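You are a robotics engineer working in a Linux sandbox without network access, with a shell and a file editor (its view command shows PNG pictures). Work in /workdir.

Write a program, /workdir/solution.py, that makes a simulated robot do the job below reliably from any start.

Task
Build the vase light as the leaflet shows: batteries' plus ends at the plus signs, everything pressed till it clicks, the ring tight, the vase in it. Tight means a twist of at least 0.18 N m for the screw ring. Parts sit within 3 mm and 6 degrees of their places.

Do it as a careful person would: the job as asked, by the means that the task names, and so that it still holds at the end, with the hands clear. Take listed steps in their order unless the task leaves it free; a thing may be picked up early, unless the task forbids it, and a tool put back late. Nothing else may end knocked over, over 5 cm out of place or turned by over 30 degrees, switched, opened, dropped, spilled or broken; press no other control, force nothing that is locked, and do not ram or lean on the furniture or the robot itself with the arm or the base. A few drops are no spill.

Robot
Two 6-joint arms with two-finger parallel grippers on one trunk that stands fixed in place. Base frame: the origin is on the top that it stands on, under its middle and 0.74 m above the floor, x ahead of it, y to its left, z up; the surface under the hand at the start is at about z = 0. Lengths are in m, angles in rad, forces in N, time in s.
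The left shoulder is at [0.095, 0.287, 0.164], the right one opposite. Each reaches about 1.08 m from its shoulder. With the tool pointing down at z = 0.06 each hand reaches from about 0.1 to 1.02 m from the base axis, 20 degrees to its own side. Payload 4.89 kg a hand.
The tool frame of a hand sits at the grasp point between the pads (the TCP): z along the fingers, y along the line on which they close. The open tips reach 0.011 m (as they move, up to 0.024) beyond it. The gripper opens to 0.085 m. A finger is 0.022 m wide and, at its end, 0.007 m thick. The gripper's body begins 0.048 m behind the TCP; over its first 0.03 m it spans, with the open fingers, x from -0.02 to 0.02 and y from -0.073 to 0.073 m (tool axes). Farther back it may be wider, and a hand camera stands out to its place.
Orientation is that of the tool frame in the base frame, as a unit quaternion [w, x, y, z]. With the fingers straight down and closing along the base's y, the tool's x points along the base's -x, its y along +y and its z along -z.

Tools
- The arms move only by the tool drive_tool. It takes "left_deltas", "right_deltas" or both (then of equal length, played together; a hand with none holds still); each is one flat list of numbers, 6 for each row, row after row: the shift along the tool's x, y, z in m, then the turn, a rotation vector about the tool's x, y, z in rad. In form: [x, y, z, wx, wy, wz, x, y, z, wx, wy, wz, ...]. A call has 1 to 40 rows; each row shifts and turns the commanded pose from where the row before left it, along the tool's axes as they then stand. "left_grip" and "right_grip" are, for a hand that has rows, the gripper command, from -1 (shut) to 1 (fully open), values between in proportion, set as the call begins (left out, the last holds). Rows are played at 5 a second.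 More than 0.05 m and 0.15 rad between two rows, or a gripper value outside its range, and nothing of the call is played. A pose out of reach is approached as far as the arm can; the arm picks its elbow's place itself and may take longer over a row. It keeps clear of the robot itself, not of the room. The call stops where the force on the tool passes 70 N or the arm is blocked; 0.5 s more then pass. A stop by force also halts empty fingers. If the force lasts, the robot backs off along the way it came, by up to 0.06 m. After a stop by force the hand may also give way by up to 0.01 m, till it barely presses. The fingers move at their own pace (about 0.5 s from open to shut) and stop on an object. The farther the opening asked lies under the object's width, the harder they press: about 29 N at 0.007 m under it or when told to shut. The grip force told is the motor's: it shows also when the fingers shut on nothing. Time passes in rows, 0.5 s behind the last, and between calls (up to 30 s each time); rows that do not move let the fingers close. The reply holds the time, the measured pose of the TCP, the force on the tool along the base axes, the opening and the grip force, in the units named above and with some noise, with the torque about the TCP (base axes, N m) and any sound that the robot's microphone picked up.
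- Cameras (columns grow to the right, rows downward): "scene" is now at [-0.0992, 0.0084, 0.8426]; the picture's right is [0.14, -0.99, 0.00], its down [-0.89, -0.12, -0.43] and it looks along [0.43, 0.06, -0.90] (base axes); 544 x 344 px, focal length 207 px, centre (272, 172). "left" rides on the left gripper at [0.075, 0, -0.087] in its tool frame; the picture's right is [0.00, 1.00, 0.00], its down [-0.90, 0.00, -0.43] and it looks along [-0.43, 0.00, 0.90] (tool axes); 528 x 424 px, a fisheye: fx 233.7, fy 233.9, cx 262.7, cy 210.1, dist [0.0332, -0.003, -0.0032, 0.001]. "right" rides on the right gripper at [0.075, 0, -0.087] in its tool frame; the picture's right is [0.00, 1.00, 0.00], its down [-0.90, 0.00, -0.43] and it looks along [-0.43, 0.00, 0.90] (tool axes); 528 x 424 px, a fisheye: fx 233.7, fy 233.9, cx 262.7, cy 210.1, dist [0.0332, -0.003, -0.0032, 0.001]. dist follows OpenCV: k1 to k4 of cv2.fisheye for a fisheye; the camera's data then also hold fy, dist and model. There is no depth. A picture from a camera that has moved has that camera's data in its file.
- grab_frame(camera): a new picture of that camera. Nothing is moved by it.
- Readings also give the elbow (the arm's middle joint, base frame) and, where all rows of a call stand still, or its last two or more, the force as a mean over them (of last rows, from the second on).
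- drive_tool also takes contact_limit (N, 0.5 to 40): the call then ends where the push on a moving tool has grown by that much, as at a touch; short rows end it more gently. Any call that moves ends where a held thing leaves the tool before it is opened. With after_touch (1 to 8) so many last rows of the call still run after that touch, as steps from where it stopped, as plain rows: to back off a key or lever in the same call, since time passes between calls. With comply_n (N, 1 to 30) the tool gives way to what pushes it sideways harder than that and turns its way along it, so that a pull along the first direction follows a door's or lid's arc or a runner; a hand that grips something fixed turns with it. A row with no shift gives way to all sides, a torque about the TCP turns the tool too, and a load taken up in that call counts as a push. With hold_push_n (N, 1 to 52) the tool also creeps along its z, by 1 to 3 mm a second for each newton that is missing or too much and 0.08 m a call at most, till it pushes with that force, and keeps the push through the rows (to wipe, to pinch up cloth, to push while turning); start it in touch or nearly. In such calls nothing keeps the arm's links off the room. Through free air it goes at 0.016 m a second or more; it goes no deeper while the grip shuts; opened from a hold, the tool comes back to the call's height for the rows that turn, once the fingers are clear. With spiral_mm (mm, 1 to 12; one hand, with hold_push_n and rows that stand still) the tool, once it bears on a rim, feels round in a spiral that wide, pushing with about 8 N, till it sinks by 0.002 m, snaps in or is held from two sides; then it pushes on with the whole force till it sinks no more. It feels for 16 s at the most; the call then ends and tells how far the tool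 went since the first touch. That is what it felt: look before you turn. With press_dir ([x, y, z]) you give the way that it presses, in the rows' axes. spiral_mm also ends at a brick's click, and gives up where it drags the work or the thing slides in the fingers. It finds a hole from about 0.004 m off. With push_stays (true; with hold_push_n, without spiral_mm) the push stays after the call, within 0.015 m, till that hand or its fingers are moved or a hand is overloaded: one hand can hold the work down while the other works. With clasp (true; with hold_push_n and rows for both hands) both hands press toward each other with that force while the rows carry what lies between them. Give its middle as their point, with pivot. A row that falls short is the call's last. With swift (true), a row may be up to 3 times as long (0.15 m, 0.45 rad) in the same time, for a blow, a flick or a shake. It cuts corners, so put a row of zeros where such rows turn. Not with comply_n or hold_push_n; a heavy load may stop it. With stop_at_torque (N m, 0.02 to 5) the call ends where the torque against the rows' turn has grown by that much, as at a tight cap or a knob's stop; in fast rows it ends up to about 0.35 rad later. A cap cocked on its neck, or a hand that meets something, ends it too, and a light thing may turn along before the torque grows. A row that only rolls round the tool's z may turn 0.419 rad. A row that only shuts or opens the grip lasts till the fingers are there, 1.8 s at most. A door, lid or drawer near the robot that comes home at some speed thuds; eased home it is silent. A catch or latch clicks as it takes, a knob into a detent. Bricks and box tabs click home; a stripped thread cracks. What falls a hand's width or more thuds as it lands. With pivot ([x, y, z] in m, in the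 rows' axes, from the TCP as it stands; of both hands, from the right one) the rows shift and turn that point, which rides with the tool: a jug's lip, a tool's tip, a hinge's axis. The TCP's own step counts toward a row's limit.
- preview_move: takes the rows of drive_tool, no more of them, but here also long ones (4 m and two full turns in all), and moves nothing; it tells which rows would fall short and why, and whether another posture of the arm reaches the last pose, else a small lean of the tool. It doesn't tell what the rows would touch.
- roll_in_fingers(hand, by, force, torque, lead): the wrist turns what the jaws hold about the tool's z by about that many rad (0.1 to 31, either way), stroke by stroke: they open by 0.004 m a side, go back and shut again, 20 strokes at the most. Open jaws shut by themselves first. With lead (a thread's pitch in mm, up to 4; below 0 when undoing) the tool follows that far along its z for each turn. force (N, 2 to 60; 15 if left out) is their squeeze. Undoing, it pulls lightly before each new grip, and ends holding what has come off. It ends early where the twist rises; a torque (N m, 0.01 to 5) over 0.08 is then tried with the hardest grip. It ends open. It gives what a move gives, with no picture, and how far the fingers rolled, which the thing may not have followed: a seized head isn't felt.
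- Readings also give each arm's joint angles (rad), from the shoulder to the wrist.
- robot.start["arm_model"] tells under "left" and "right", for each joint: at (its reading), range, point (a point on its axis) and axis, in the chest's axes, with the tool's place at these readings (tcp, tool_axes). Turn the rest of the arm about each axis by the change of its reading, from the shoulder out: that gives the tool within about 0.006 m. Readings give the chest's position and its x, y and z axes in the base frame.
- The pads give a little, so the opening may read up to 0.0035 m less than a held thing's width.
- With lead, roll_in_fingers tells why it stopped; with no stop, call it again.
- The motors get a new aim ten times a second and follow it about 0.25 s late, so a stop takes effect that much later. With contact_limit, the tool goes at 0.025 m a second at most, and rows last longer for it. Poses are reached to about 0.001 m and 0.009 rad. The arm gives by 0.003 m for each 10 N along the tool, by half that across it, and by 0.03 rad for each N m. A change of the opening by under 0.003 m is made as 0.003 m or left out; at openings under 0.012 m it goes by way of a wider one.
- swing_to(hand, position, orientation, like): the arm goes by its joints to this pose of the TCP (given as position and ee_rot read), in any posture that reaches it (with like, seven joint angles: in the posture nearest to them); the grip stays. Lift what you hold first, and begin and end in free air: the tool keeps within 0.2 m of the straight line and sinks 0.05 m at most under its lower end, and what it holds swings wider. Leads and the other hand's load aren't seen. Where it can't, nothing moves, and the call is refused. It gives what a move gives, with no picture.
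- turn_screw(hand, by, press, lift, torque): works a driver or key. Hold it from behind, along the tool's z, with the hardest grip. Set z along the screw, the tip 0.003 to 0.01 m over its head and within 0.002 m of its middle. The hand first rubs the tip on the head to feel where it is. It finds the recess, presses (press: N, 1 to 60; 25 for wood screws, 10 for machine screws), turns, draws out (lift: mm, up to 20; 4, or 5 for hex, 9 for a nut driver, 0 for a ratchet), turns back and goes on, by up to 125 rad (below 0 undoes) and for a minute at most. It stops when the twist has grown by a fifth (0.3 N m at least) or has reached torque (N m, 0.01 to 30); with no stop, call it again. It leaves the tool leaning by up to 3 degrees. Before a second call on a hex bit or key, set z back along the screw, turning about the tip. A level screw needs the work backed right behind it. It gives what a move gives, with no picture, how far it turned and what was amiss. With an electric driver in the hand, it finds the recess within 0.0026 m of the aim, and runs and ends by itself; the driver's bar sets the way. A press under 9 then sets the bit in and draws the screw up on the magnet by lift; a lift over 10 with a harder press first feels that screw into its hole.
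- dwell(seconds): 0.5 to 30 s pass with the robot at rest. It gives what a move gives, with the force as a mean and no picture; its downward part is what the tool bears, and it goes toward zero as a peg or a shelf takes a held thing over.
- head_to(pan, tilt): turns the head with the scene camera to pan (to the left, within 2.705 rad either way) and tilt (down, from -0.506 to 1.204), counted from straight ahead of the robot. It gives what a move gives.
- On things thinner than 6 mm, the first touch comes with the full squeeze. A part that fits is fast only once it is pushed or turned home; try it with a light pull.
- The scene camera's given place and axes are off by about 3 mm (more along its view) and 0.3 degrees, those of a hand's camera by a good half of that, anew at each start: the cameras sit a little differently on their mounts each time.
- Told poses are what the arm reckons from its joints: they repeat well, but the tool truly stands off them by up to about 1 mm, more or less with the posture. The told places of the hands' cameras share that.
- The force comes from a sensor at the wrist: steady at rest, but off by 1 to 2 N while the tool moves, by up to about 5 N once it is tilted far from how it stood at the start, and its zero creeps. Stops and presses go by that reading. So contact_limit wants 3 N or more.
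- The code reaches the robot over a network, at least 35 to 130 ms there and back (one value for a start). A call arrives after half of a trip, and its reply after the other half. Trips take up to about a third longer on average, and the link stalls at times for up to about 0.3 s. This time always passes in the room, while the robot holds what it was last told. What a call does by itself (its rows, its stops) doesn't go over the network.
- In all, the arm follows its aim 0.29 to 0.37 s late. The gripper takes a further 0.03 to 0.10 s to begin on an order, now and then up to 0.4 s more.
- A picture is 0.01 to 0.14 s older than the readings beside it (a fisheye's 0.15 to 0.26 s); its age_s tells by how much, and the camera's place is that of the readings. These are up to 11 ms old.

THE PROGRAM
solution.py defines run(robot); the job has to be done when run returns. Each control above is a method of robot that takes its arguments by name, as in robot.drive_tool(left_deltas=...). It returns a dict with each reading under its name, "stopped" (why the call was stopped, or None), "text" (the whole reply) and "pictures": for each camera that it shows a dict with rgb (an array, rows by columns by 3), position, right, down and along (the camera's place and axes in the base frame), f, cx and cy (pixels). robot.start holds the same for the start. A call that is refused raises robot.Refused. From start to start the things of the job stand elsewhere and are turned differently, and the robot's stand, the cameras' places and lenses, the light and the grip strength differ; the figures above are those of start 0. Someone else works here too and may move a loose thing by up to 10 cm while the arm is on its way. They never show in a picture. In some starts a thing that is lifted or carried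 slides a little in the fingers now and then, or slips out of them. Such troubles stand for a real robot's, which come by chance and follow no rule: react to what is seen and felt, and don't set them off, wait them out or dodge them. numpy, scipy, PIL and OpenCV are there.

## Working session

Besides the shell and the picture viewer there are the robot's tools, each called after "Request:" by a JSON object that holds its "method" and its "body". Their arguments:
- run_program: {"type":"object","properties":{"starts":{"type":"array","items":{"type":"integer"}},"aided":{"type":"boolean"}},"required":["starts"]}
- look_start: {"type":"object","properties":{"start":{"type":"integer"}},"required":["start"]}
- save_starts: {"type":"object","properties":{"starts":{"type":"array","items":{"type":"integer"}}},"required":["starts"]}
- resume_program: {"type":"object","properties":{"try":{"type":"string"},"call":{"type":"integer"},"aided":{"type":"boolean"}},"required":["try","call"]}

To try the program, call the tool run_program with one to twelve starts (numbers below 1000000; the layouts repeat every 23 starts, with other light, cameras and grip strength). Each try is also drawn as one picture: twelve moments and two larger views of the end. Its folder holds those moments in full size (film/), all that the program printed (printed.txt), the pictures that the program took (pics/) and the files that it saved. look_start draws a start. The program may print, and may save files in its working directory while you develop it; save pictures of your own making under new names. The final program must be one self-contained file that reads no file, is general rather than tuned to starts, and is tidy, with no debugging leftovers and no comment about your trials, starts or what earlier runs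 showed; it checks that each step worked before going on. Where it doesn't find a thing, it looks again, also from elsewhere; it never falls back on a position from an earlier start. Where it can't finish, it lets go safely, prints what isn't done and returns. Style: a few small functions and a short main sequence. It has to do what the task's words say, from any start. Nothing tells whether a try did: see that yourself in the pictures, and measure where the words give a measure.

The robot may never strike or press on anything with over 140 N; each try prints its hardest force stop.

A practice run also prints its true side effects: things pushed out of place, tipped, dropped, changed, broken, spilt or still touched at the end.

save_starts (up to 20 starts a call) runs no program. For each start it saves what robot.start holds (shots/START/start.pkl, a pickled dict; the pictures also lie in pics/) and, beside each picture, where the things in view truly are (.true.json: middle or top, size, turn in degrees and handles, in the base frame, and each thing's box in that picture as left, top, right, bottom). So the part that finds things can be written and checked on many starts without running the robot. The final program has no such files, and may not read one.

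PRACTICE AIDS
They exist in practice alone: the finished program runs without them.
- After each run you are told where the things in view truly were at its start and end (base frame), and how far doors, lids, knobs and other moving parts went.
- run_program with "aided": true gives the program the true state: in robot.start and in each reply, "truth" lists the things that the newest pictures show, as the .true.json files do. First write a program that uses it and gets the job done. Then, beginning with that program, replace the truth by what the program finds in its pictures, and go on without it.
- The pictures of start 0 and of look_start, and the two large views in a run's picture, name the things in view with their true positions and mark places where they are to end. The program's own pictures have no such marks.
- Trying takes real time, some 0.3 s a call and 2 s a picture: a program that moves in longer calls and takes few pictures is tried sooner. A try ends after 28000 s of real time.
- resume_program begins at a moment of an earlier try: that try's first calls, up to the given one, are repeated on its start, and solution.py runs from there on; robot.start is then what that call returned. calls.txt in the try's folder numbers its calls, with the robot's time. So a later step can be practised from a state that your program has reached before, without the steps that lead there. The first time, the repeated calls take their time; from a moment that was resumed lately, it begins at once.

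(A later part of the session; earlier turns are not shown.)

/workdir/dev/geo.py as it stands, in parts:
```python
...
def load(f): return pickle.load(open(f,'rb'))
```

View /workdir/pics/a.png

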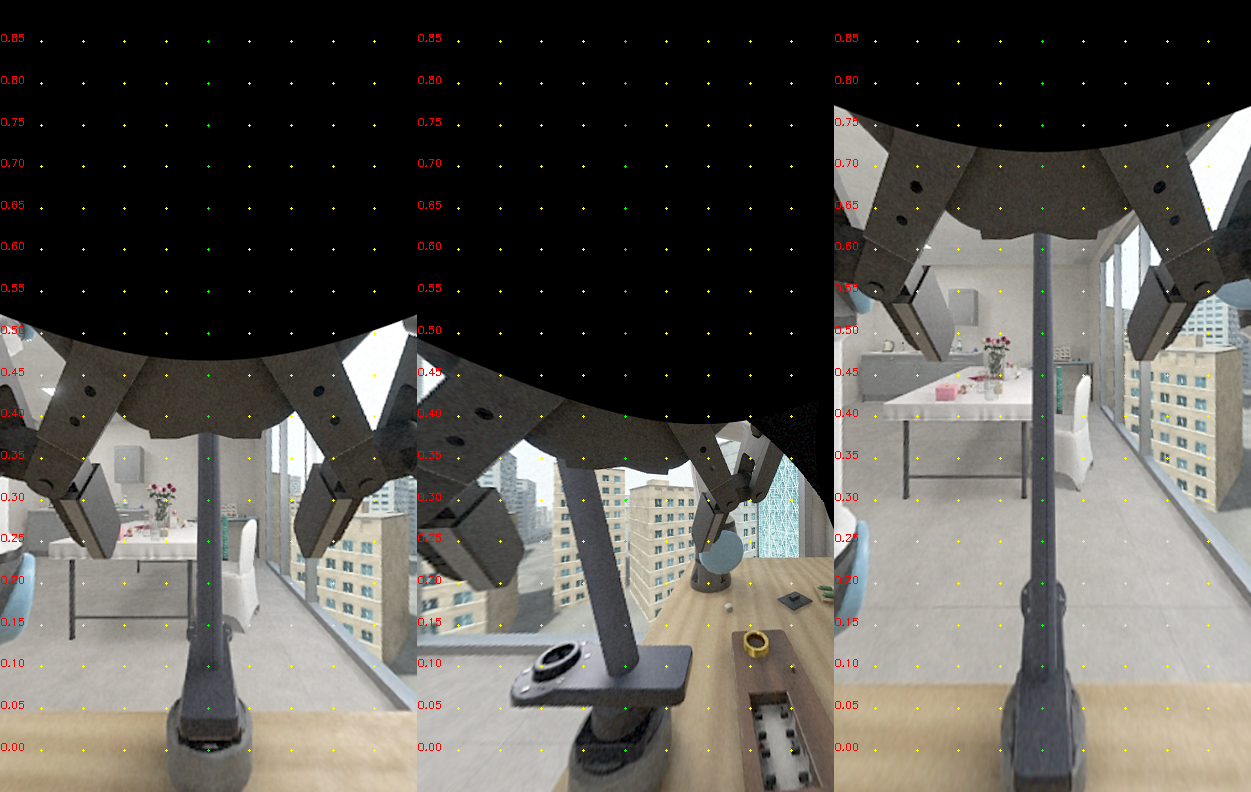

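```bash
cd /workdir; ls; ls dev runs; cat dev/base1.py; cat dev/geo.py; cat tab.py dev/layouts.py
```

```text
dev
pics
runs
shots
solution.py
start0
tab.py
dev:
base0.py
base1.py
fit1.pkl
fit1.py
fit2.py
geo.py
layouts.py
sheet.py

runs:
002_start1
004_start0
005_start0
007_start0
008_start0
009_start0
010_start0
011_start0
import numpy as np, cv2, pickle
from scipy.spatial.transform import Rotation as Rot
def quat2R(q): return Rot.from_quat([q[1],q[2],q[3],q[0]]).as_matrix()
def R2quat(R):
    q=Rot.from_matrix(R).as_quat(); return [float(q[3]),float(q[0]),float(q[1]),float(q[2])]
R0=np.diag([-1.,1.,-1.])
def down(yaw,pitch=0.):
    return Rot.from_euler('z',yaw).as_matrix()@Rot.from_euler('y',-pitch).as_matrix()@R0
def Rx(a): return Rot.from_euler('x',a).as_matrix()
def G(w): return float(np.clip(w/0.0425-1,-1,1))
CAM=np.array([0.075,0,-0.087]); ALONG=np.array([-0.4306,0,0.9026])
def extra(r):
    return [l for l in r['text'].split('\n') if not l.startswith(('t:','left_','right_','chest','head','left joints','right joints'))]
class B:
    def __init__(s,robot):
        s.r=robot; s.last=robot.start; s.cmd={h:s.pose(h) for h in('left','right')}
    def pose(s,h): return np.array(s.last[h+'_position']),quat2R(s.last[h+'_ee_rot'])
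    def rows(s,h,p,R,step=0.045,turn=0.14):
        p0,Ra=s.cmd[h]; p=np.array(p,float)
        rv=Rot.from_matrix(Ra.T@R).as_rotvec()
        n=int(min(38,max(1,np.ceil(np.linalg.norm(p-p0)/step),np.ceil(np.linalg.norm(rv)/turn))))
        out=[];Rc=Ra
        for i in range(n):
            out+=list(Rc.T@(p-p0)/n)+list(rv/n); Rc=Rc@Rot.from_rotvec(rv/n).as_matrix()
        return [float(x) for x in out]
    def rep(s,h,tag=''):
        p,R=s.pose(h); e=(p-s.cmd[h][0])*1000; er=Rot.from_matrix(R@s.cmd[h][1].T).as_rotvec()*1000
        print(tag,h[0],np.round(p,4),'err',e.round(1),er.round(0),'F',s.last[h+'_contact_force'],'M',s.last[h+'_moment'],'w',s.last[h+'_gripper_width'],s.last[h+'_grasp_force'],'t',s.last['t'],*extra(s.last))
    def go(s,h,p,R=None,step=0.045,w=None,hold=0,tag='go',**kw):
        if R is None: R=s.cmd[h][1]
        if p is None: p=s.cmd[h][0]
        a={h+'_deltas':s.rows(h,p,R,step)+[0.]*6*hold}
        if w is not None: a[h+'_grip']=G(w)
        s.last=s.r.drive_tool(**a,**kw); s.cmd[h]=(np.array(p,float),R); s.rep(h,tag)
        if s.last['stopped'] or 'commanded pose' in s.last['text'] or 'hold_push_n' in kw: s.cmd[h]=s.pose(h)
        return s.last
    def dwell(s,h,t=0.5): s.last=s.r.dwell(seconds=t); s.rep(h,'dwell')
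    def snap(s,c,name):
        r=s.r.grab_frame(camera=c); pic=r['pictures'][c]
        pickle.dump(dict(pic=pic,truth=r.get('truth'),pose={k:v for k,v in s.last.items() if k not in('pictures',)}),open(name+'.pkl','wb'))
        cv2.imwrite(name+'.png',pic['rgb'][:,:,::-1]); s.truth=r.get('truth'); return pic
    def tell(s,c,name,what):
        s.snap(c,name)
        for t in s.truth or []:
            if any(w in t['name'] for w in what): print('   TRUTH',t['name'],t['centre'],t['yaw'],t['tilt'],t['foot_top_z'])
    def look(s,h,target,dist,yaw,pitch):
        R=down(yaw,pitch); cam=np.array(target)-dist*(R@ALONG); s.go(h,cam-R@CAM,R,hold=1)
    def fine(s,h,p,R=None):
        for i in range(3):
            e=np.array(p)-s.pose(h)[0]
            if np.linalg.norm(e[:2])<0.0004: break
            s.go(h,s.cmd[h][0]+e*[1,1,0],tag='fine')
    def pick(s,h,p,yaw,zg,w):
        s.go(h,[p[0],p[1],0.2],down(yaw),w=w)
        s.go(h,[p[0],p[1],zg+0.025]); s.fine(h,[p[0],p[1],0])
        s.go(h,s.cmd[h][0]-[0,0,0.025],step=0.01)
        s.go(h,None,w=0,hold=3,tag='grip')
        s.go(h,[p[0],p[1],0.2])
    def over(s,h,p,yaw,z):
        s.go(h,[p[0],p[1],0.2],down(yaw)); s.go(h,[p[0],p[1],z+0.01]); s.go(h,[p[0],p[1],z]); s.fine(h,[p[0],p[1],z])
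    def probe(s,h,dz,n,fmax):
        for i in range(n):
            r=s.go(h,s.cmd[h][0]-[0,0,dz],hold=2,tag='probe')
            if r[h+'_contact_force'][2]>fmax: break
PY=np.radians(93)
def L(u,v): return np.array([0.1872+np.cos(PY)*u-np.sin(PY)*v,0.0512+np.sin(PY)*u+np.cos(PY)*v])
import numpy as np, cv2, pickle
def project(pic,P):
    P=np.asarray(P,float)-pic['position']
    x,y,z=P@pic['right'],P@pic['down'],P@pic['along']
    if 'dist' in pic:
        r=np.hypot(x,y)+1e-12; th=np.arctan2(r,z); k=pic['dist']; t2=th*th
        d=th*(1+t2*(k[0]+t2*(k[1]+t2*(k[2]+t2*k[3]))))/r
        return np.stack([pic['cx']+pic['f']*x*d,pic['cy']+pic['fy']*y*d],-1)
    return np.stack([pic['cx']+pic['f']*x/z,pic['cy']+pic['f']*y/z],-1)
def ortho(pic,c,yaw,z,w,h,res):
    u,v=np.meshgrid((np.arange(int(w/res))+.5)*res-w/2,h/2-(np.arange(int(h/res))+.5)*res)
    cs,sn=np.cos(yaw),np.sin(yaw)
    P=np.stack([c[0]+cs*u-sn*v,c[1]+sn*u+cs*v,np.full_like(u,z)],-1)
    q=project(pic,P).astype(np.float32)
    return cv2.remap(pic['rgb'],q[...,0],q[...,1],cv2.INTER_CUBIC)
def grid(im,w,h,res,step=0.01):
    im=im.copy()
    for i in range(-30,31):
        x=int(round((i*step+w/2)/res-.5)); y=int(round((h/2-i*step)/res-.5))
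        for j in range(-30,31):
            yy=int(round((h/2-j*step)/res-.5))
            cv2.circle(im,(x,yy),1,(0,255,255) if i and j else (0,255,0),-1)
        cv2.putText(im,str(int(round(i*step*1000))),(x-10,12),0,0.4,(255,255,255)); cv2.putText(im,str(int(round(i*step*1000))),(0,y+4),0,0.4,(255,255,255))
    return im
def gam(im,g=0.65): return (255*(im/255.)**g).astype(np.uint8)
def load(f): return pickle.load(open(f,'rb'))
import json,glob,pickle,sys
def truth(s):
    out=[]
    for c in ['scene','left','right']:
        for t in json.load(open(f'shots/{s}/pics/000_{c}.true.json'))['things']:
            if not any(o['name']==t['name'] and o['centre']==t['centre'] for o in out): out.append(t)
    return out
if __name__=='__main__':
  for s in range(int(sys.argv[1]),int(sys.argv[2])):
    d=pickle.load(open(f'shots/{s}/start.pkl','rb'))
    print('---',s,d['left_position'],d['right_position'],d['head pan, tilt'])
    for t in sorted(truth(s),key=lambda t:t['name']): print('  ',t['name'],t['centre'],t['size'],t['yaw'],t['tilt'] or '',{k:v for k,v in t.items() if k not in('name','centre','size','yaw','tilt','foot_top_z','box')} or '')
import sys; sys.path.insert(0,'.'); sys.path.insert(0,'dev')
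from tab import truth
import numpy as np, pickle, os
def layout(s):
    out=[]
    for k in (s,s+23,s+46):
        if os.path.exists(f'shots/{k}'):
            for t in truth(k):
                if not any(o['name']==t['name'] and np.linalg.norm(np.subtract(o['centre'],t['centre']))<0.005 for o in out): out.append(t)
    return out
if __name__=='__main__':
  for s in range(23):
    T=layout(s); row=[]
    for t in sorted(T,key=lambda t:t['name']):
        n=t['name'].split()[-1]
        if n in('battery','cover','cap','knob','puck','vase','ring','plinth'):
            c=np.array(t['centre'][:2]); row.append(f"{n[:4]} {np.linalg.norm(c-[.06,.42]):.2f}/{np.linalg.norm(c-[.06,-.42]):.2f}")
    print(s,len(row),' '.join(row))
  from geo import *; from sheet import sheet
  ims=[]
  for s in range(23):
    d=pickle.load(open(f'shots/{s}/start.pkl','rb')); im=ortho(d['pictures']['scene'],[0.3,0.1],-np.pi/2,0,2.0,1.5,0.005).copy()
    f=lambda p:(int((1.0-(p[1]-0.1))/0.005),int((0.75-(p[0]-0.3))/0.005))
    for b in([.06,.42],[.06,-.42],[0,0]): cv2.circle(im,f(b),14,(255,0,0),1)
    for t in layout(s):
        c=t['centre'];a=np.radians(t['yaw']);u=np.array([np.cos(a),np.sin(a)])*t['size'][0]/2;v=np.array([-np.sin(a),np.cos(a)])*t['size'][1]/2
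        cv2.polylines(im,[np.array([f(c[:2]+i*u+j*v) for i,j in[(1,1),(1,-1),(-1,-1),(-1,1)]])],True,(0,255,0))
    cv2.putText(im,str(s),(5,25),0,1,(255,255,0),2); ims.append(im[:,:,::-1])
  sheet('pics/a.png',ims,4)
```

```bash
cd /workdir; cat dev/fit1.py; cat solution.py | tail -80; python3 -c "
import pickle
s=pickle.load(open('shots/0/start.pkl','rb'))
for k,v in s.items():
    if k=='pictures': print(k,{c:list(p.keys()) for c,p in v.items()})
    else: print(k,v)
"
```

```text
import sys; sys.path.insert(0,'dev')
from geo import *; from sheet import sheet
from base0 import *
from scipy.optimize import least_squares
from scipy.ndimage import map_coordinates
D=[load(f'runs/005_start0/pl{k}.pkl') for k in range(10)]+[load(f'runs/004_start0/{n}.pkl') for n in ['plinth','plinthA','plinthB','ring']]
def corrected(pic,m):
    A=np.stack([pic['right'],pic['down'],pic['along']],1); U,_,V=np.linalg.svd(A); A=U@V
    q=dict(pic); q['position']=pic['position']+A@m[:3]; A=A@Rot.from_rotvec(m[3:]).as_matrix()
    q['right'],q['down'],q['along']=A.T; return q
names=['x','y','yaw','top','hu','hv','u0','u1','v0','v1','cu','cv','cz','ro','ri']
x0=np.array([.1866,.0515,np.radians(93),.030,.1,.055,-.089,-.011,-.013,.040,.062,.012,.042,.0225,.016]+[0]*6)
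def model(x):
    g=dict(zip(names,x)); P=[];N=[];K=[]
    def line(a,b,n,k,z,m=14):
        for t in np.linspace(0,1,m): P.append([a[0]+t*(b[0]-a[0]),a[1]+t*(b[1]-a[1]),z]);N.append([n[0],n[1],0]);K.append(k)
    for s in(-1,1):
        line((-.088,s*g['hv']),(.088,s*g['hv']),(0,s),0,g['top'],24); line((s*g['hu'],-.043),(s*g['hu'],.043),(s,0),0,g['top'])
    line((-.085,g['v0']),(-.015,g['v0']),(0,1),1,g['top']);line((-.085,g['v1']),(-.015,g['v1']),(0,-1),1,g['top'])
    line((g['u0'],-.01),(g['u0'],.037),(1,0),1,g['top']);line((g['u1'],-.01),(g['u1'],.037),(-1,0),1,g['top'])
    for a in np.linspace(0,2*np.pi,36,endpoint=False):
        c,s=np.cos(a),np.sin(a)
        P.append([g['cu']+g['ro']*c,g['cv']+g['ro']*s,g['cz']]);N.append([c,s,0]);K.append(2)
        P.append([g['cu']+g['ri']*c,g['cv']+g['ri']*s,g['cz']]);N.append([-c,-s,0]);K.append(3)
    R=Rot.from_euler('z',g['yaw']).as_matrix()
    return np.array(P)@R.T+[g['x'],g['y'],0],np.array(N)@R.T,np.array(K)
x=x0.copy()
for it,rng in enumerate([6,4,3,2.5,2.5]):
    obs=[]
    P,N,K=model(x)
    for d in D:
        pic=corrected(d['pic'],x[-6:]); im=np.log(cv2.GaussianBlur(pic['rgb'].astype(np.float32),(0,0),0.7)+12)
        im=cv2.GaussianBlur(pic['rgb'].astype(np.float32),(0,0),0.7)
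        q=project(pic,P); T=np.cross(N,[0,0,1]); t=project(pic,P+1e-4*T)-q; n=np.stack([t[:,1],-t[:,0]],1); n/=np.linalg.norm(n,axis=1)[:,None]
        v=pic['position']-P; v/=np.linalg.norm(v,axis=1)[:,None]
        ok=((v*N).sum(1)<np.where(K==1,1,0.0))&(np.hypot(q[:,0]-263,q[:,1]-210)<250)&(q[:,1]>8)&((q[:,1]<238)|((abs(q[:,0]-263)<76)&(q[:,1]<340)))
        s=np.arange(-rng,rng+.01,.25); S=q[:,None]+s[None,:,None]*n[:,None]
        prof=np.stack([map_coordinates(im[...,c],[S[...,1],S[...,0]],order=3) for c in range(3)],-1)
        G=np.linalg.norm(np.gradient(prof,axis=1),axis=2); j=G.argmax(1); ok&=(j>0)&(j<len(s)-1)&(G.max(1)>1.5)
        j=np.clip(j,1,len(s)-2); i=np.arange(len(j)); a,b,c=G[i,j-1],G[i,j],G[i,j+1]; off=s[j]+.25*.5*(a-c)/(a-2*b+c-1e-9)
        obs.append((ok,q+off[:,None]*n,n))
    def res(x):
        P,N,K=model(x)
        return np.concatenate([((project(corrected(d['pic'],x[-6:]),P)-e)*n).sum(1)[ok] for d,(ok,e,n) in zip(D,obs)]+[x[-6:-3]/.002*.5,x[-3:]/.003*.5])
    r=least_squares(res,x,loss='cauchy',f_scale=0.4,x_scale=0.001); x=r.x
    print(it,len(r.fun),np.median(abs(r.fun)),{k:round(v*1000,2) for k,v in zip(names,x)},np.round(x[-6:]*1000,2))
pickle.dump(x,open('dev/fit1.pkl','wb'))
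ims=[]
P,N,K=model(x)
for d,(ok,e,n) in zip(D,obs):
    pic=corrected(d['pic'],x[-6:]); print(np.median(abs(((project(pic,P)-e)*n).sum(1)[ok])).round(2),end=' ')
    return [l for l in r['text'].split('\n') if not l.startswith(('t:','left_','right_','chest','head','left joints','right joints'))]
class B:
    def __init__(s,robot):
        s.r=robot; s.last=robot.start; s.cmd={h:s.pose(h) for h in('left','right')}
    def pose(s,h): return np.array(s.last[h+'_position']),quat2R(s.last[h+'_ee_rot'])
    def rows(s,h,p,R,step=0.045,turn=0.14):
        p0,Ra=s.cmd[h]; p=np.array(p,float)
        rv=Rot.from_matrix(Ra.T@R).as_rotvec()
        n=int(min(38,max(1,np.ceil(np.linalg.norm(p-p0)/step),np.ceil(np.linalg.norm(rv)/turn))))
        out=[];Rc=Ra
        for i in range(n):
            out+=list(Rc.T@(p-p0)/n)+list(rv/n); Rc=Rc@Rot.from_rotvec(rv/n).as_matrix()
        return [float(x) for x in out]
    def rep(s,h,tag=''):
        p,R=s.pose(h); e=(p-s.cmd[h][0])*1000; er=Rot.from_matrix(R@s.cmd[h][1].T).as_rotvec()*1000
        print(tag,h[0],np.round(p,4),'err',e.round(1),er.round(0),'F',s.last[h+'_contact_force'],'M',s.last[h+'_moment'],'w',s.last[h+'_gripper_width'],s.last[h+'_grasp_force'],'t',s.last['t'],*extra(s.last))
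    def go(s,h,p,R=None,step=0.045,w=None,hold=0,tag='go',**kw):
        if R is None: R=s.cmd[h][1]
        if p is None: p=s.cmd[h][0]
        a={h+'_deltas':s.rows(h,p,R,step)+[0.]*6*hold}
        if w is not None: a[h+'_grip']=G(w)
        s.last=s.r.drive_tool(**a,**kw); s.cmd[h]=(np.array(p,float),R); s.rep(h,tag)
        if s.last['stopped'] or 'commanded pose' in s.last['text'] or 'hold_push_n' in kw: s.cmd[h]=s.pose(h)
        return s.last
    def dwell(s,h,t=0.5): s.last=s.r.dwell(seconds=t); s.rep(h,'dwell')
    def snap(s,c,name):
        r=s.r.grab_frame(camera=c); pic=r['pictures'][c]
        pickle.dump(dict(pic=pic,truth=r.get('truth'),pose={k:v for k,v in s.last.items() if k not in('pictures',)}),open(name+'.pkl','wb'))
        cv2.imwrite(name+'.png',pic['rgb'][:,:,::-1]); s.truth=r.get('truth'); return pic
    def tell(s,c,name,what):
        s.snap(c,name)
        for t in s.truth or []:
            if any(w in t['name'] for w in what): print('   TRUTH',t['name'],t['centre'],t['yaw'],t['tilt'],t['foot_top_z'])
    def look(s,h,target,dist,yaw,pitch):
        R=down(yaw,pitch); cam=np.array(target)-dist*(R@ALONG); s.go(h,cam-R@CAM,R,hold=1)
    def fine(s,h,p,R=None):
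        for i in range(3):
            e=np.array(p)-s.pose(h)[0]
            if np.linalg.norm(e[:2])<0.0004: break
            s.go(h,s.cmd[h][0]+e*[1,1,0],tag='fine')
    def pick(s,h,p,yaw,zg,w):
        s.go(h,[p[0],p[1],0.2],down(yaw),w=w)
        s.go(h,[p[0],p[1],zg+0.025]); s.fine(h,[p[0],p[1],0])
        s.go(h,s.cmd[h][0]-[0,0,0.025],step=0.01)
        s.go(h,None,w=0,hold=3,tag='grip')
        s.go(h,[p[0],p[1],0.2])
    def over(s,h,p,yaw,z):
        s.go(h,[p[0],p[1],0.2],down(yaw)); s.go(h,[p[0],p[1],z+0.01]); s.go(h,[p[0],p[1],z]); s.fine(h,[p[0],p[1],z])
    def probe(s,h,dz,n,fmax):
        for i in range(n):
            r=s.go(h,s.cmd[h][0]-[0,0,dz],hold=2,tag='probe')
            if r[h+'_contact_force'][2]>fmax: break
PY=np.radians(93)
def L(u,v): return np.array([0.1872+np.cos(PY)*u-np.sin(PY)*v,0.0512+np.sin(PY)*u+np.cos(PY)*v])
def run(robot):
    b=B(robot); h='right'
    b.go('right',[0.4,-0.15,0.36],down(0))
    for k,(cam,t) in enumerate([([0.3,0.0,0.30],[0,0,0.18]),([0.12,-0.2,0.30],[0,0,0.18]),([0.3,0,0.5],[0,0,0.42])]):
        d=np.subtract(t,cam); yaw=np.arctan2(d[1],d[0]); pitch=np.arctan2(np.hypot(d[0],d[1]),-d[2])-0.445
        if k==0: b.go(h,[0.35,-0.05,0.3],down(1.6))
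        b.look(h,t,np.linalg.norm(d),yaw,pitch); b.snap(h,f'post{k}')
    b.go(h,[0.35,-0.05,0.3],down(1.6)); b.go(h,[0.35,-0.2,0.3],down(0))
    rng=np.random.default_rng(0); out=[]
    def sample(h,n,near):
        for i in range(n):
            c=np.array(near[rng.integers(len(near))]); p=c+[*rng.normal(0,0.07,2),0]; p[2]=rng.choice([0.03,0.03,0.06,0.15,0.25,0.35])
            R=down(rng.uniform(-2,2)+(-0.6 if h=='left' else 0.6),rng.choice([0,0,rng.uniform(-.6,.6)]))
            rows=b.rows(h,p,R,0.005,0.02)
            r=robot.preview_move(**{h+'_deltas':rows})
            out.append(dict(h=h,rows=rows,cmd=b.cmd[h],q={a:b.last[a+'_joint angles'] for a in('left','right')},text=r['text']))
            if i==0: print(r['text'])
    b.go('left',[0.35,0.3,0.25],down(0))
    sample('left',150,[[0.16,0.36,0],[0.2,0.42,0],[0.1,0.28,0],[0.05,0.05,0],[0.3,-0.2,0]])
    sample('right',150,[[0.16,-0.36,0],[0.05,-0.05,0],[0.05,0.1,0],[0.1,0.28,0],[0.3,0.3,0]])
    b.go('left',[0.3,0.65,0.3],down(1.0)); b.go('left',[-0.05,0.72,0.3],down(2.0))
    b.go('right',[0.25,0.1,0.2],down(0.6))
    sample('right',200,[[0.0,0.2,0],[0.05,-0.05,0],[0.05,0.1,0],[0.1,0.3,0],[0.15,0.38,0]])
    pickle.dump(out,open('prev.pkl','wb'))
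    for t in (1.204,0.7):
        r=robot.head_to(pan=0.5,tilt=t); print(r['text'][-200:],list(r['pictures'])); b.snap('scene',f'head{t}')
stopped None
text t: 0.0
left_position: [0.5028, 0.3991, 0.2959]
left_ee_rot: [0.0, 0.0, 1.0, 0.0]
left_contact_force: [0.0, 0.0, 0.0]
left_moment: [0.0, 0.0, 0.0]
left_gripper_width: 0.085
left_grasp_force: 0.1
left_joint angles: [-0.26, -0.157, 0.0, 1.845, 1.688, 1.571, -0.26]
left_elbow: [-0.0019, 0.3961, 0.5841]
right_position: [0.5546, -0.0888, 0.3295]
right_ee_rot: [0.0, 0.001, 1.0, 0.0]
right_contact_force: [0.0, 0.0, 0.0]
right_moment: [0.0, 0.0, 0.0]
right_gripper_width: 0.085
right_grasp_force: 0.0
right_joint angles: [0.363, 0.209, 0.0, 1.384, 1.592, 1.571, 0.365]
right_elbow: [0.14, -0.3818, 0.58]
chest position: [0.0001, -0.0, 0.1641]
chest axes: [[1.0, 0.0, 0.0], [0.0, 1.0, 0.0], [0.0, 0.0, 1.0]]
head pan, tilt: [0.138, 1.126]
t 0.0
left_position [0.5028, 0.3991, 0.2959]
left_ee_rot [0.0, 0.0, 1.0, 0.0]
left_contact_force [0.0, 0.0, 0.0]
left_moment [0.0, 0.0, 0.0]
left_gripper_width 0.085
left_grasp_force 0.1
left_joint angles [-0.26, -0.157, 0.0, 1.845, 1.688, 1.571, -0.26]
left_elbow [-0.0019, 0.3961, 0.5841]
right_position [0.5546, -0.0888, 0.3295]
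right_ee_rot [0.0, 0.001, 1.0, 0.0]
right_contact_force [0.0, 0.0, 0.0]
right_moment [0.0, 0.0, 0.0]
right_gripper_width 0.085
right_grasp_force 0.0
right_joint angles [0.363, 0.209, 0.0, 1.384, 1.592, 1.571, 0.365]
right_elbow [0.14, -0.3818, 0.58]
chest position [0.0001, -0.0, 0.1641]
chest axes [[1.0, 0.0, 0.0], [0.0, 1.0, 0.0], [0.0, 0.0, 1.0]]
head pan, tilt [0.138, 1.126]
pictures {'scene': ['position', 'right', 'down', 'along', 'f', 'cx', 'cy', 'age_s', 'rgb'], 'right': ['position', 'right', 'down', 'along', 'f', 'cx', 'cy', 'fy', 'dist', 'model', 'age_s', 'rgb'], 'left': ['position', 'right', 'down', 'along', 'f', 'cx', 'cy', 'fy', 'dist', 'model', 'age_s', 'rgb']}
arm_model {'left': {'at': [-0.25953, -0.15708, 0.0, 1.84464, 1.68704, 1.57115, -0.25953], 'range': [[-2.96706, 2.96706], [-1.65806, 1.95477], [0.0, 0.0], [0.03491, 2.86234], [-1.15192, 4.76475], [-2.96706, 2.96706], [-3.05433, 3.05433]], 'point': [[0.06, 0.42, 0.0], [0.0954, 0.2866, 0.0], [0.0954, 0.2866, 0.0], [-0.0024, 0.3962, 0.4198], [0.3739, 0.4961, 0.3741], [0.4064, 0.3733, 0.3741], [0.503, 0.399, 0.2741]], 'axis': [[0.0, 0.0, -1.0], [-0.2565, 0.9665, 0.0], [0.0, 0.0, 0.0], [-0.2565, 0.9665, 0.0], [0.2565, -0.9665, 0.0], [0.9665, 0.2565, -0.0005], [0.0006, -0.0002, 1.0]], 'slides': [False, False, False, False, False, False, False], 'tcp': [0.5029, 0.399, 0.132], 'tool_axes': [[-1.0, 0.0, 0.0006], [0.0, 1.0, 0.0002], [-0.0006, 0.0002, -1.0]]}, 'right': {'at': [0.36338, 0.20874, 0.0, 1.38335, 1.59191, 1.57149, 0.36425], 'range': [[-2.96706, 2.96706], [-1.65806, 1.95477], [0.0, 0.0], [0.03491, 2.86234], [-1.15192, 4.76475], [-2.96706, 2.96706], [-3.05433, 3.05433]], 'point': [[0.06, -0.42, 0.0], [0.011, -0.291, 0.0], [0.011, -0.291, 0.0], [0.1398, -0.3822, 0.4158], [0.5062, -0.2429, 0.4075], [0.461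, -0.1242, 0.4075], [0.5545, -0.0887, 0.3075]], 'axis': [[0.0, 0.0, 1.0], [-0.3554, 0.9347, 0.0], [0.0, 0.0, 0.0], [-0.3554, 0.9347, 0.0], [0.3554, -0.9347, 0.0], [-0.9347, -0.3554, 0.0002], [0.0001, -0.0007, -1.0]], 'slides': [False, False, False, False, False, False, False], 'tcp': [0.5545, -0.0888, 0.1654], 'tool_axes': [[-1.0, 0.0009, -0.0001], [0.0009, 1.0, -0.0007], [0.0001, -0.0007, -1.0]]}}
```

View /workdir/start0/pics/000_scene.png

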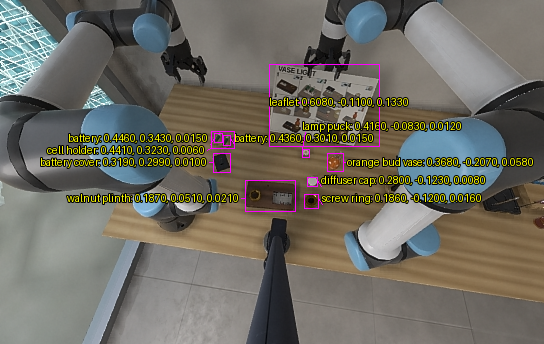

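```bash
cd /workdir; python3 dev/layouts.py; python3 tab.py 0 2; ls pics
```

```text
0 9 batt 0.39/0.86 batt 0.39/0.81 cove 0.29/0.76 cap 0.59/0.37 knob 0.17/0.68 puck 0.62/0.49 vase 0.70/0.37 ring 0.55/0.33 plin 0.39/0.49
1 9 batt 0.32/0.52 batt 0.35/0.49 cove 0.65/0.19 cap 0.75/0.39 knob 0.41/0.47 puck 0.66/0.41 vase 0.92/0.41 ring 0.92/0.22 plin 0.61/0.30
2 8 batt 0.26/0.65 batt 0.30/0.61 cove 0.39/0.62 cap 0.79/0.12 puck 0.77/0.30 vase 0.61/0.42 ring 0.83/0.26 plin 0.51/0.37
3 9 batt 0.54/1.10 batt 0.51/1.06 cove 0.26/0.93 cap 0.44/0.66 knob 0.37/1.04 puck 0.30/0.72 vase 0.30/0.60 ring 0.35/0.50 plin 0.44/0.91
4 9 batt 0.23/0.69 batt 0.26/0.64 cove 0.14/0.86 cap 0.69/0.43 knob 0.27/0.86 puck 0.40/0.50 vase 0.84/0.34 ring 0.55/0.29 plin 0.55/0.38
5 9 batt 0.39/1.05 batt 0.37/1.00 cove 0.26/1.04 cap 0.39/0.60 knob 0.23/0.94 puck 0.21/0.64 vase 0.55/0.34 ring 0.41/0.44 plin 0.29/0.78
6 9 batt 0.35/1.11 batt 0.33/1.07 cove 0.21/1.05 cap 0.12/0.72 knob 0.37/1.20 puck 0.29/0.64 vase 0.43/0.46 ring 0.28/0.57 plin 0.18/0.81
7 9 batt 0.57/1.11 batt 0.53/1.06 cove 0.48/0.89 cap 0.43/0.69 knob 0.36/0.98 puck 0.43/0.51 vase 0.47/0.37 ring 0.36/0.49 plin 0.23/0.85
8 9 batt 0.32/0.73 batt 0.34/0.69 cove 0.30/0.61 cap 0.71/0.30 knob 0.22/0.79 puck 0.66/0.20 vase 0.86/0.24 ring 0.59/0.25 plin 0.49/0.39
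9 9 batt 0.52/1.08 batt 0.49/1.04 cove 0.31/1.07 cap 0.34/0.60 knob 0.43/0.95 puck 0.17/0.69 vase 0.31/0.54 ring 0.17/0.67 plin 0.30/0.85
10 9 batt 0.56/0.99 batt 0.52/0.95 cove 0.57/1.12 cap 0.14/0.80 knob 0.25/0.95 puck 0.30/0.55 vase 0.36/0.60 ring 0.15/0.69 plin 0.36/0.80
11 9 batt 0.36/0.71 batt 0.38/0.67 cove 0.20/0.70 cap 0.57/0.46 knob 0.54/0.63 puck 0.70/0.42 vase 0.79/0.32 ring 0.92/0.19 plin 0.53/0.35
12 9 batt 0.23/0.61 batt 0.26/0.59 cove 0.48/0.39 cap 0.93/0.24 knob 0.59/0.25 puck 0.77/0.43 vase 0.89/0.35 ring 0.98/0.39 plin 0.71/0.22
13 9 batt 0.55/1.01 batt 0.51/0.97 cove 0.33/1.04 cap 0.22/0.66 knob 0.54/1.11 puck 0.22/0.70 vase 0.42/0.49 ring 0.25/0.59 plin 0.31/0.81
14 9 batt 0.61/1.02 batt 0.60/0.98 cove 0.20/0.84 cap 0.32/0.57 knob 0.50/1.12 puck 0.40/0.44 vase 0.31/0.54 ring 0.17/0.74 plin 0.36/0.69
15 9 batt 0.43/0.96 batt 0.43/0.91 cove 0.53/1.07 cap 0.32/0.52 knob 0.46/1.17 puck 0.42/0.50 vase 0.42/0.60 ring 0.16/0.73 plin 0.29/0.81
16 9 batt 0.55/1.11 batt 0.52/1.07 cove 0.49/1.13 cap 0.25/0.88 knob 0.40/0.80 puck 0.30/0.55 vase 0.42/0.45 ring 0.19/0.67 plin 0.33/0.67
17 9 batt 0.58/1.10 batt 0.54/1.06 cove 0.51/1.13 cap 0.27/0.68 knob 0.64/1.22 puck 0.38/0.47 vase 0.36/0.55 ring 0.25/0.61 plin 0.24/0.88
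18 9 batt 0.56/1.11 batt 0.54/1.06 cove 0.47/0.88 cap 0.39/0.65 knob 0.56/1.00 puck 0.32/0.56 vase 0.42/0.45 ring 0.22/0.63 plin 0.21/0.80
19 9 batt 0.44/0.80 batt 0.44/0.76 cove 0.22/0.80 cap 0.56/0.35 knob 0.19/0.70 puck 0.63/0.37 vase 0.79/0.39 ring 0.79/0.23 plin 0.37/0.52
20 9 batt 0.53/1.00 batt 0.50/0.96 cove 0.37/0.94 cap 0.39/0.59 knob 0.45/0.78 puck 0.30/0.55 vase 0.31/0.62 ring 0.15/0.71 plin 0.28/0.78
21 9 batt 0.40/1.21 batt 0.36/1.16 cove 0.55/1.34 cap 0.43/0.55 knob 0.33/1.16 puck 0.19/0.85 vase 0.24/0.75 ring 0.14/0.70 plin 0.32/1.04
22 9 batt 0.38/0.74 batt 0.38/0.69 cove 0.17/0.72 cap 0.83/0.28 knob 0.36/0.62 puck 0.56/0.29 vase 0.68/0.36 ring 0.77/0.19 plin 0.47/0.42
--- 0 [0.5028, 0.3991, 0.2959] [0.5546, -0.0888, 0.3295] [0.138, 1.126]
   battery [0.446, 0.343, 0.015] [0.014, 0.05, 0.014] -104.0 11 
   battery [0.436, 0.301, 0.015] [0.014, 0.05, 0.014] -104.0 11 
   battery cover [0.319, 0.299, 0.01] [0.086, 0.061, 0.019] 30.0  
   cell holder [0.441, 0.323, 0.006] [0.09, 0.072, 0.011] -104.0  
   diffuser cap [0.28, -0.123, 0.008] [0.041, 0.041, 0.015] -128.0  
   dimmer knob [0.123, 0.259, 0.009] [0.022, 0.022, 0.017] -167.0  
   lamp puck [0.416, -0.083, 0.012] [0.032, 0.032, 0.023] 98.0  
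   leaflet [0.608, -0.11, 0.133] [0.42, 0.193, 0.265] -94.0  
   orange bud vase [0.368, -0.207, 0.058] [0.056, 0.056, 0.115] -107.0  
   screw ring [0.186, -0.12, 0.016] [0.056, 0.056, 0.032] -94.0  
   walnut plinth [0.187, 0.051, 0.021] [0.2, 0.11, 0.042] 93.0  
--- 1 [0.3878, -0.0281, 0.3312] [0.381, -0.4703, 0.2698] [-0.305, 1.134]
   battery [0.047, 0.104, 0.015] [0.014, 0.05, 0.014] -54.0 11 
   battery [0.073, 0.069, 0.015] [0.014, 0.05, 0.014] -54.0 11 
   battery cover [0.044, -0.232, 0.01] [0.086, 0.061, 0.019] -5.0  
   corner post [0.601, -0.552, 0.054] [0.018, 0.018, 0.092] -45.0  
   corner post [0.636, -0.587, 0.054] [0.018, 0.018, 0.092] -45.0  
   corner post [0.672, -0.622, 0.054] [0.018, 0.018, 0.092] -45.0  
   diffuser cap [0.407, -0.24, 0.008] [0.041, 0.041, 0.015] -170.0  
   dimmer knob [0.189, 0.034, 0.009] [0.022, 0.022, 0.017] 0.0  
   dome nut [0.543, -0.602, 0.009] [0.019, 0.019, 0.018] -45.0  
   dome nut [0.582, -0.641, 0.009] [0.019, 0.019, 0.018] -45.0  
   lamp puck [0.379, -0.161, 0.012] [0.032, 0.032, 0.023] -82.0  
   leaflet [0.505, 0.012, 0.133] [0.42, 0.193, 0.265] -37.0  
   orange bud vase [0.471, -0.402, 0.058] [0.056, 0.056, 0.115] -171.0  
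   post holder [0.654, -0.605, 0.012] [0.196, 0.06, 0.024] -45.0  
   screw ring [0.277, -0.471, 0.016] [0.056, 0.056, 0.032] -165.0  
   walnut plinth [0.231, -0.169, 0.021] [0.2, 0.11, 0.042] -40.0  
a.png
b.png
sheet0.png
sheet1.png
```

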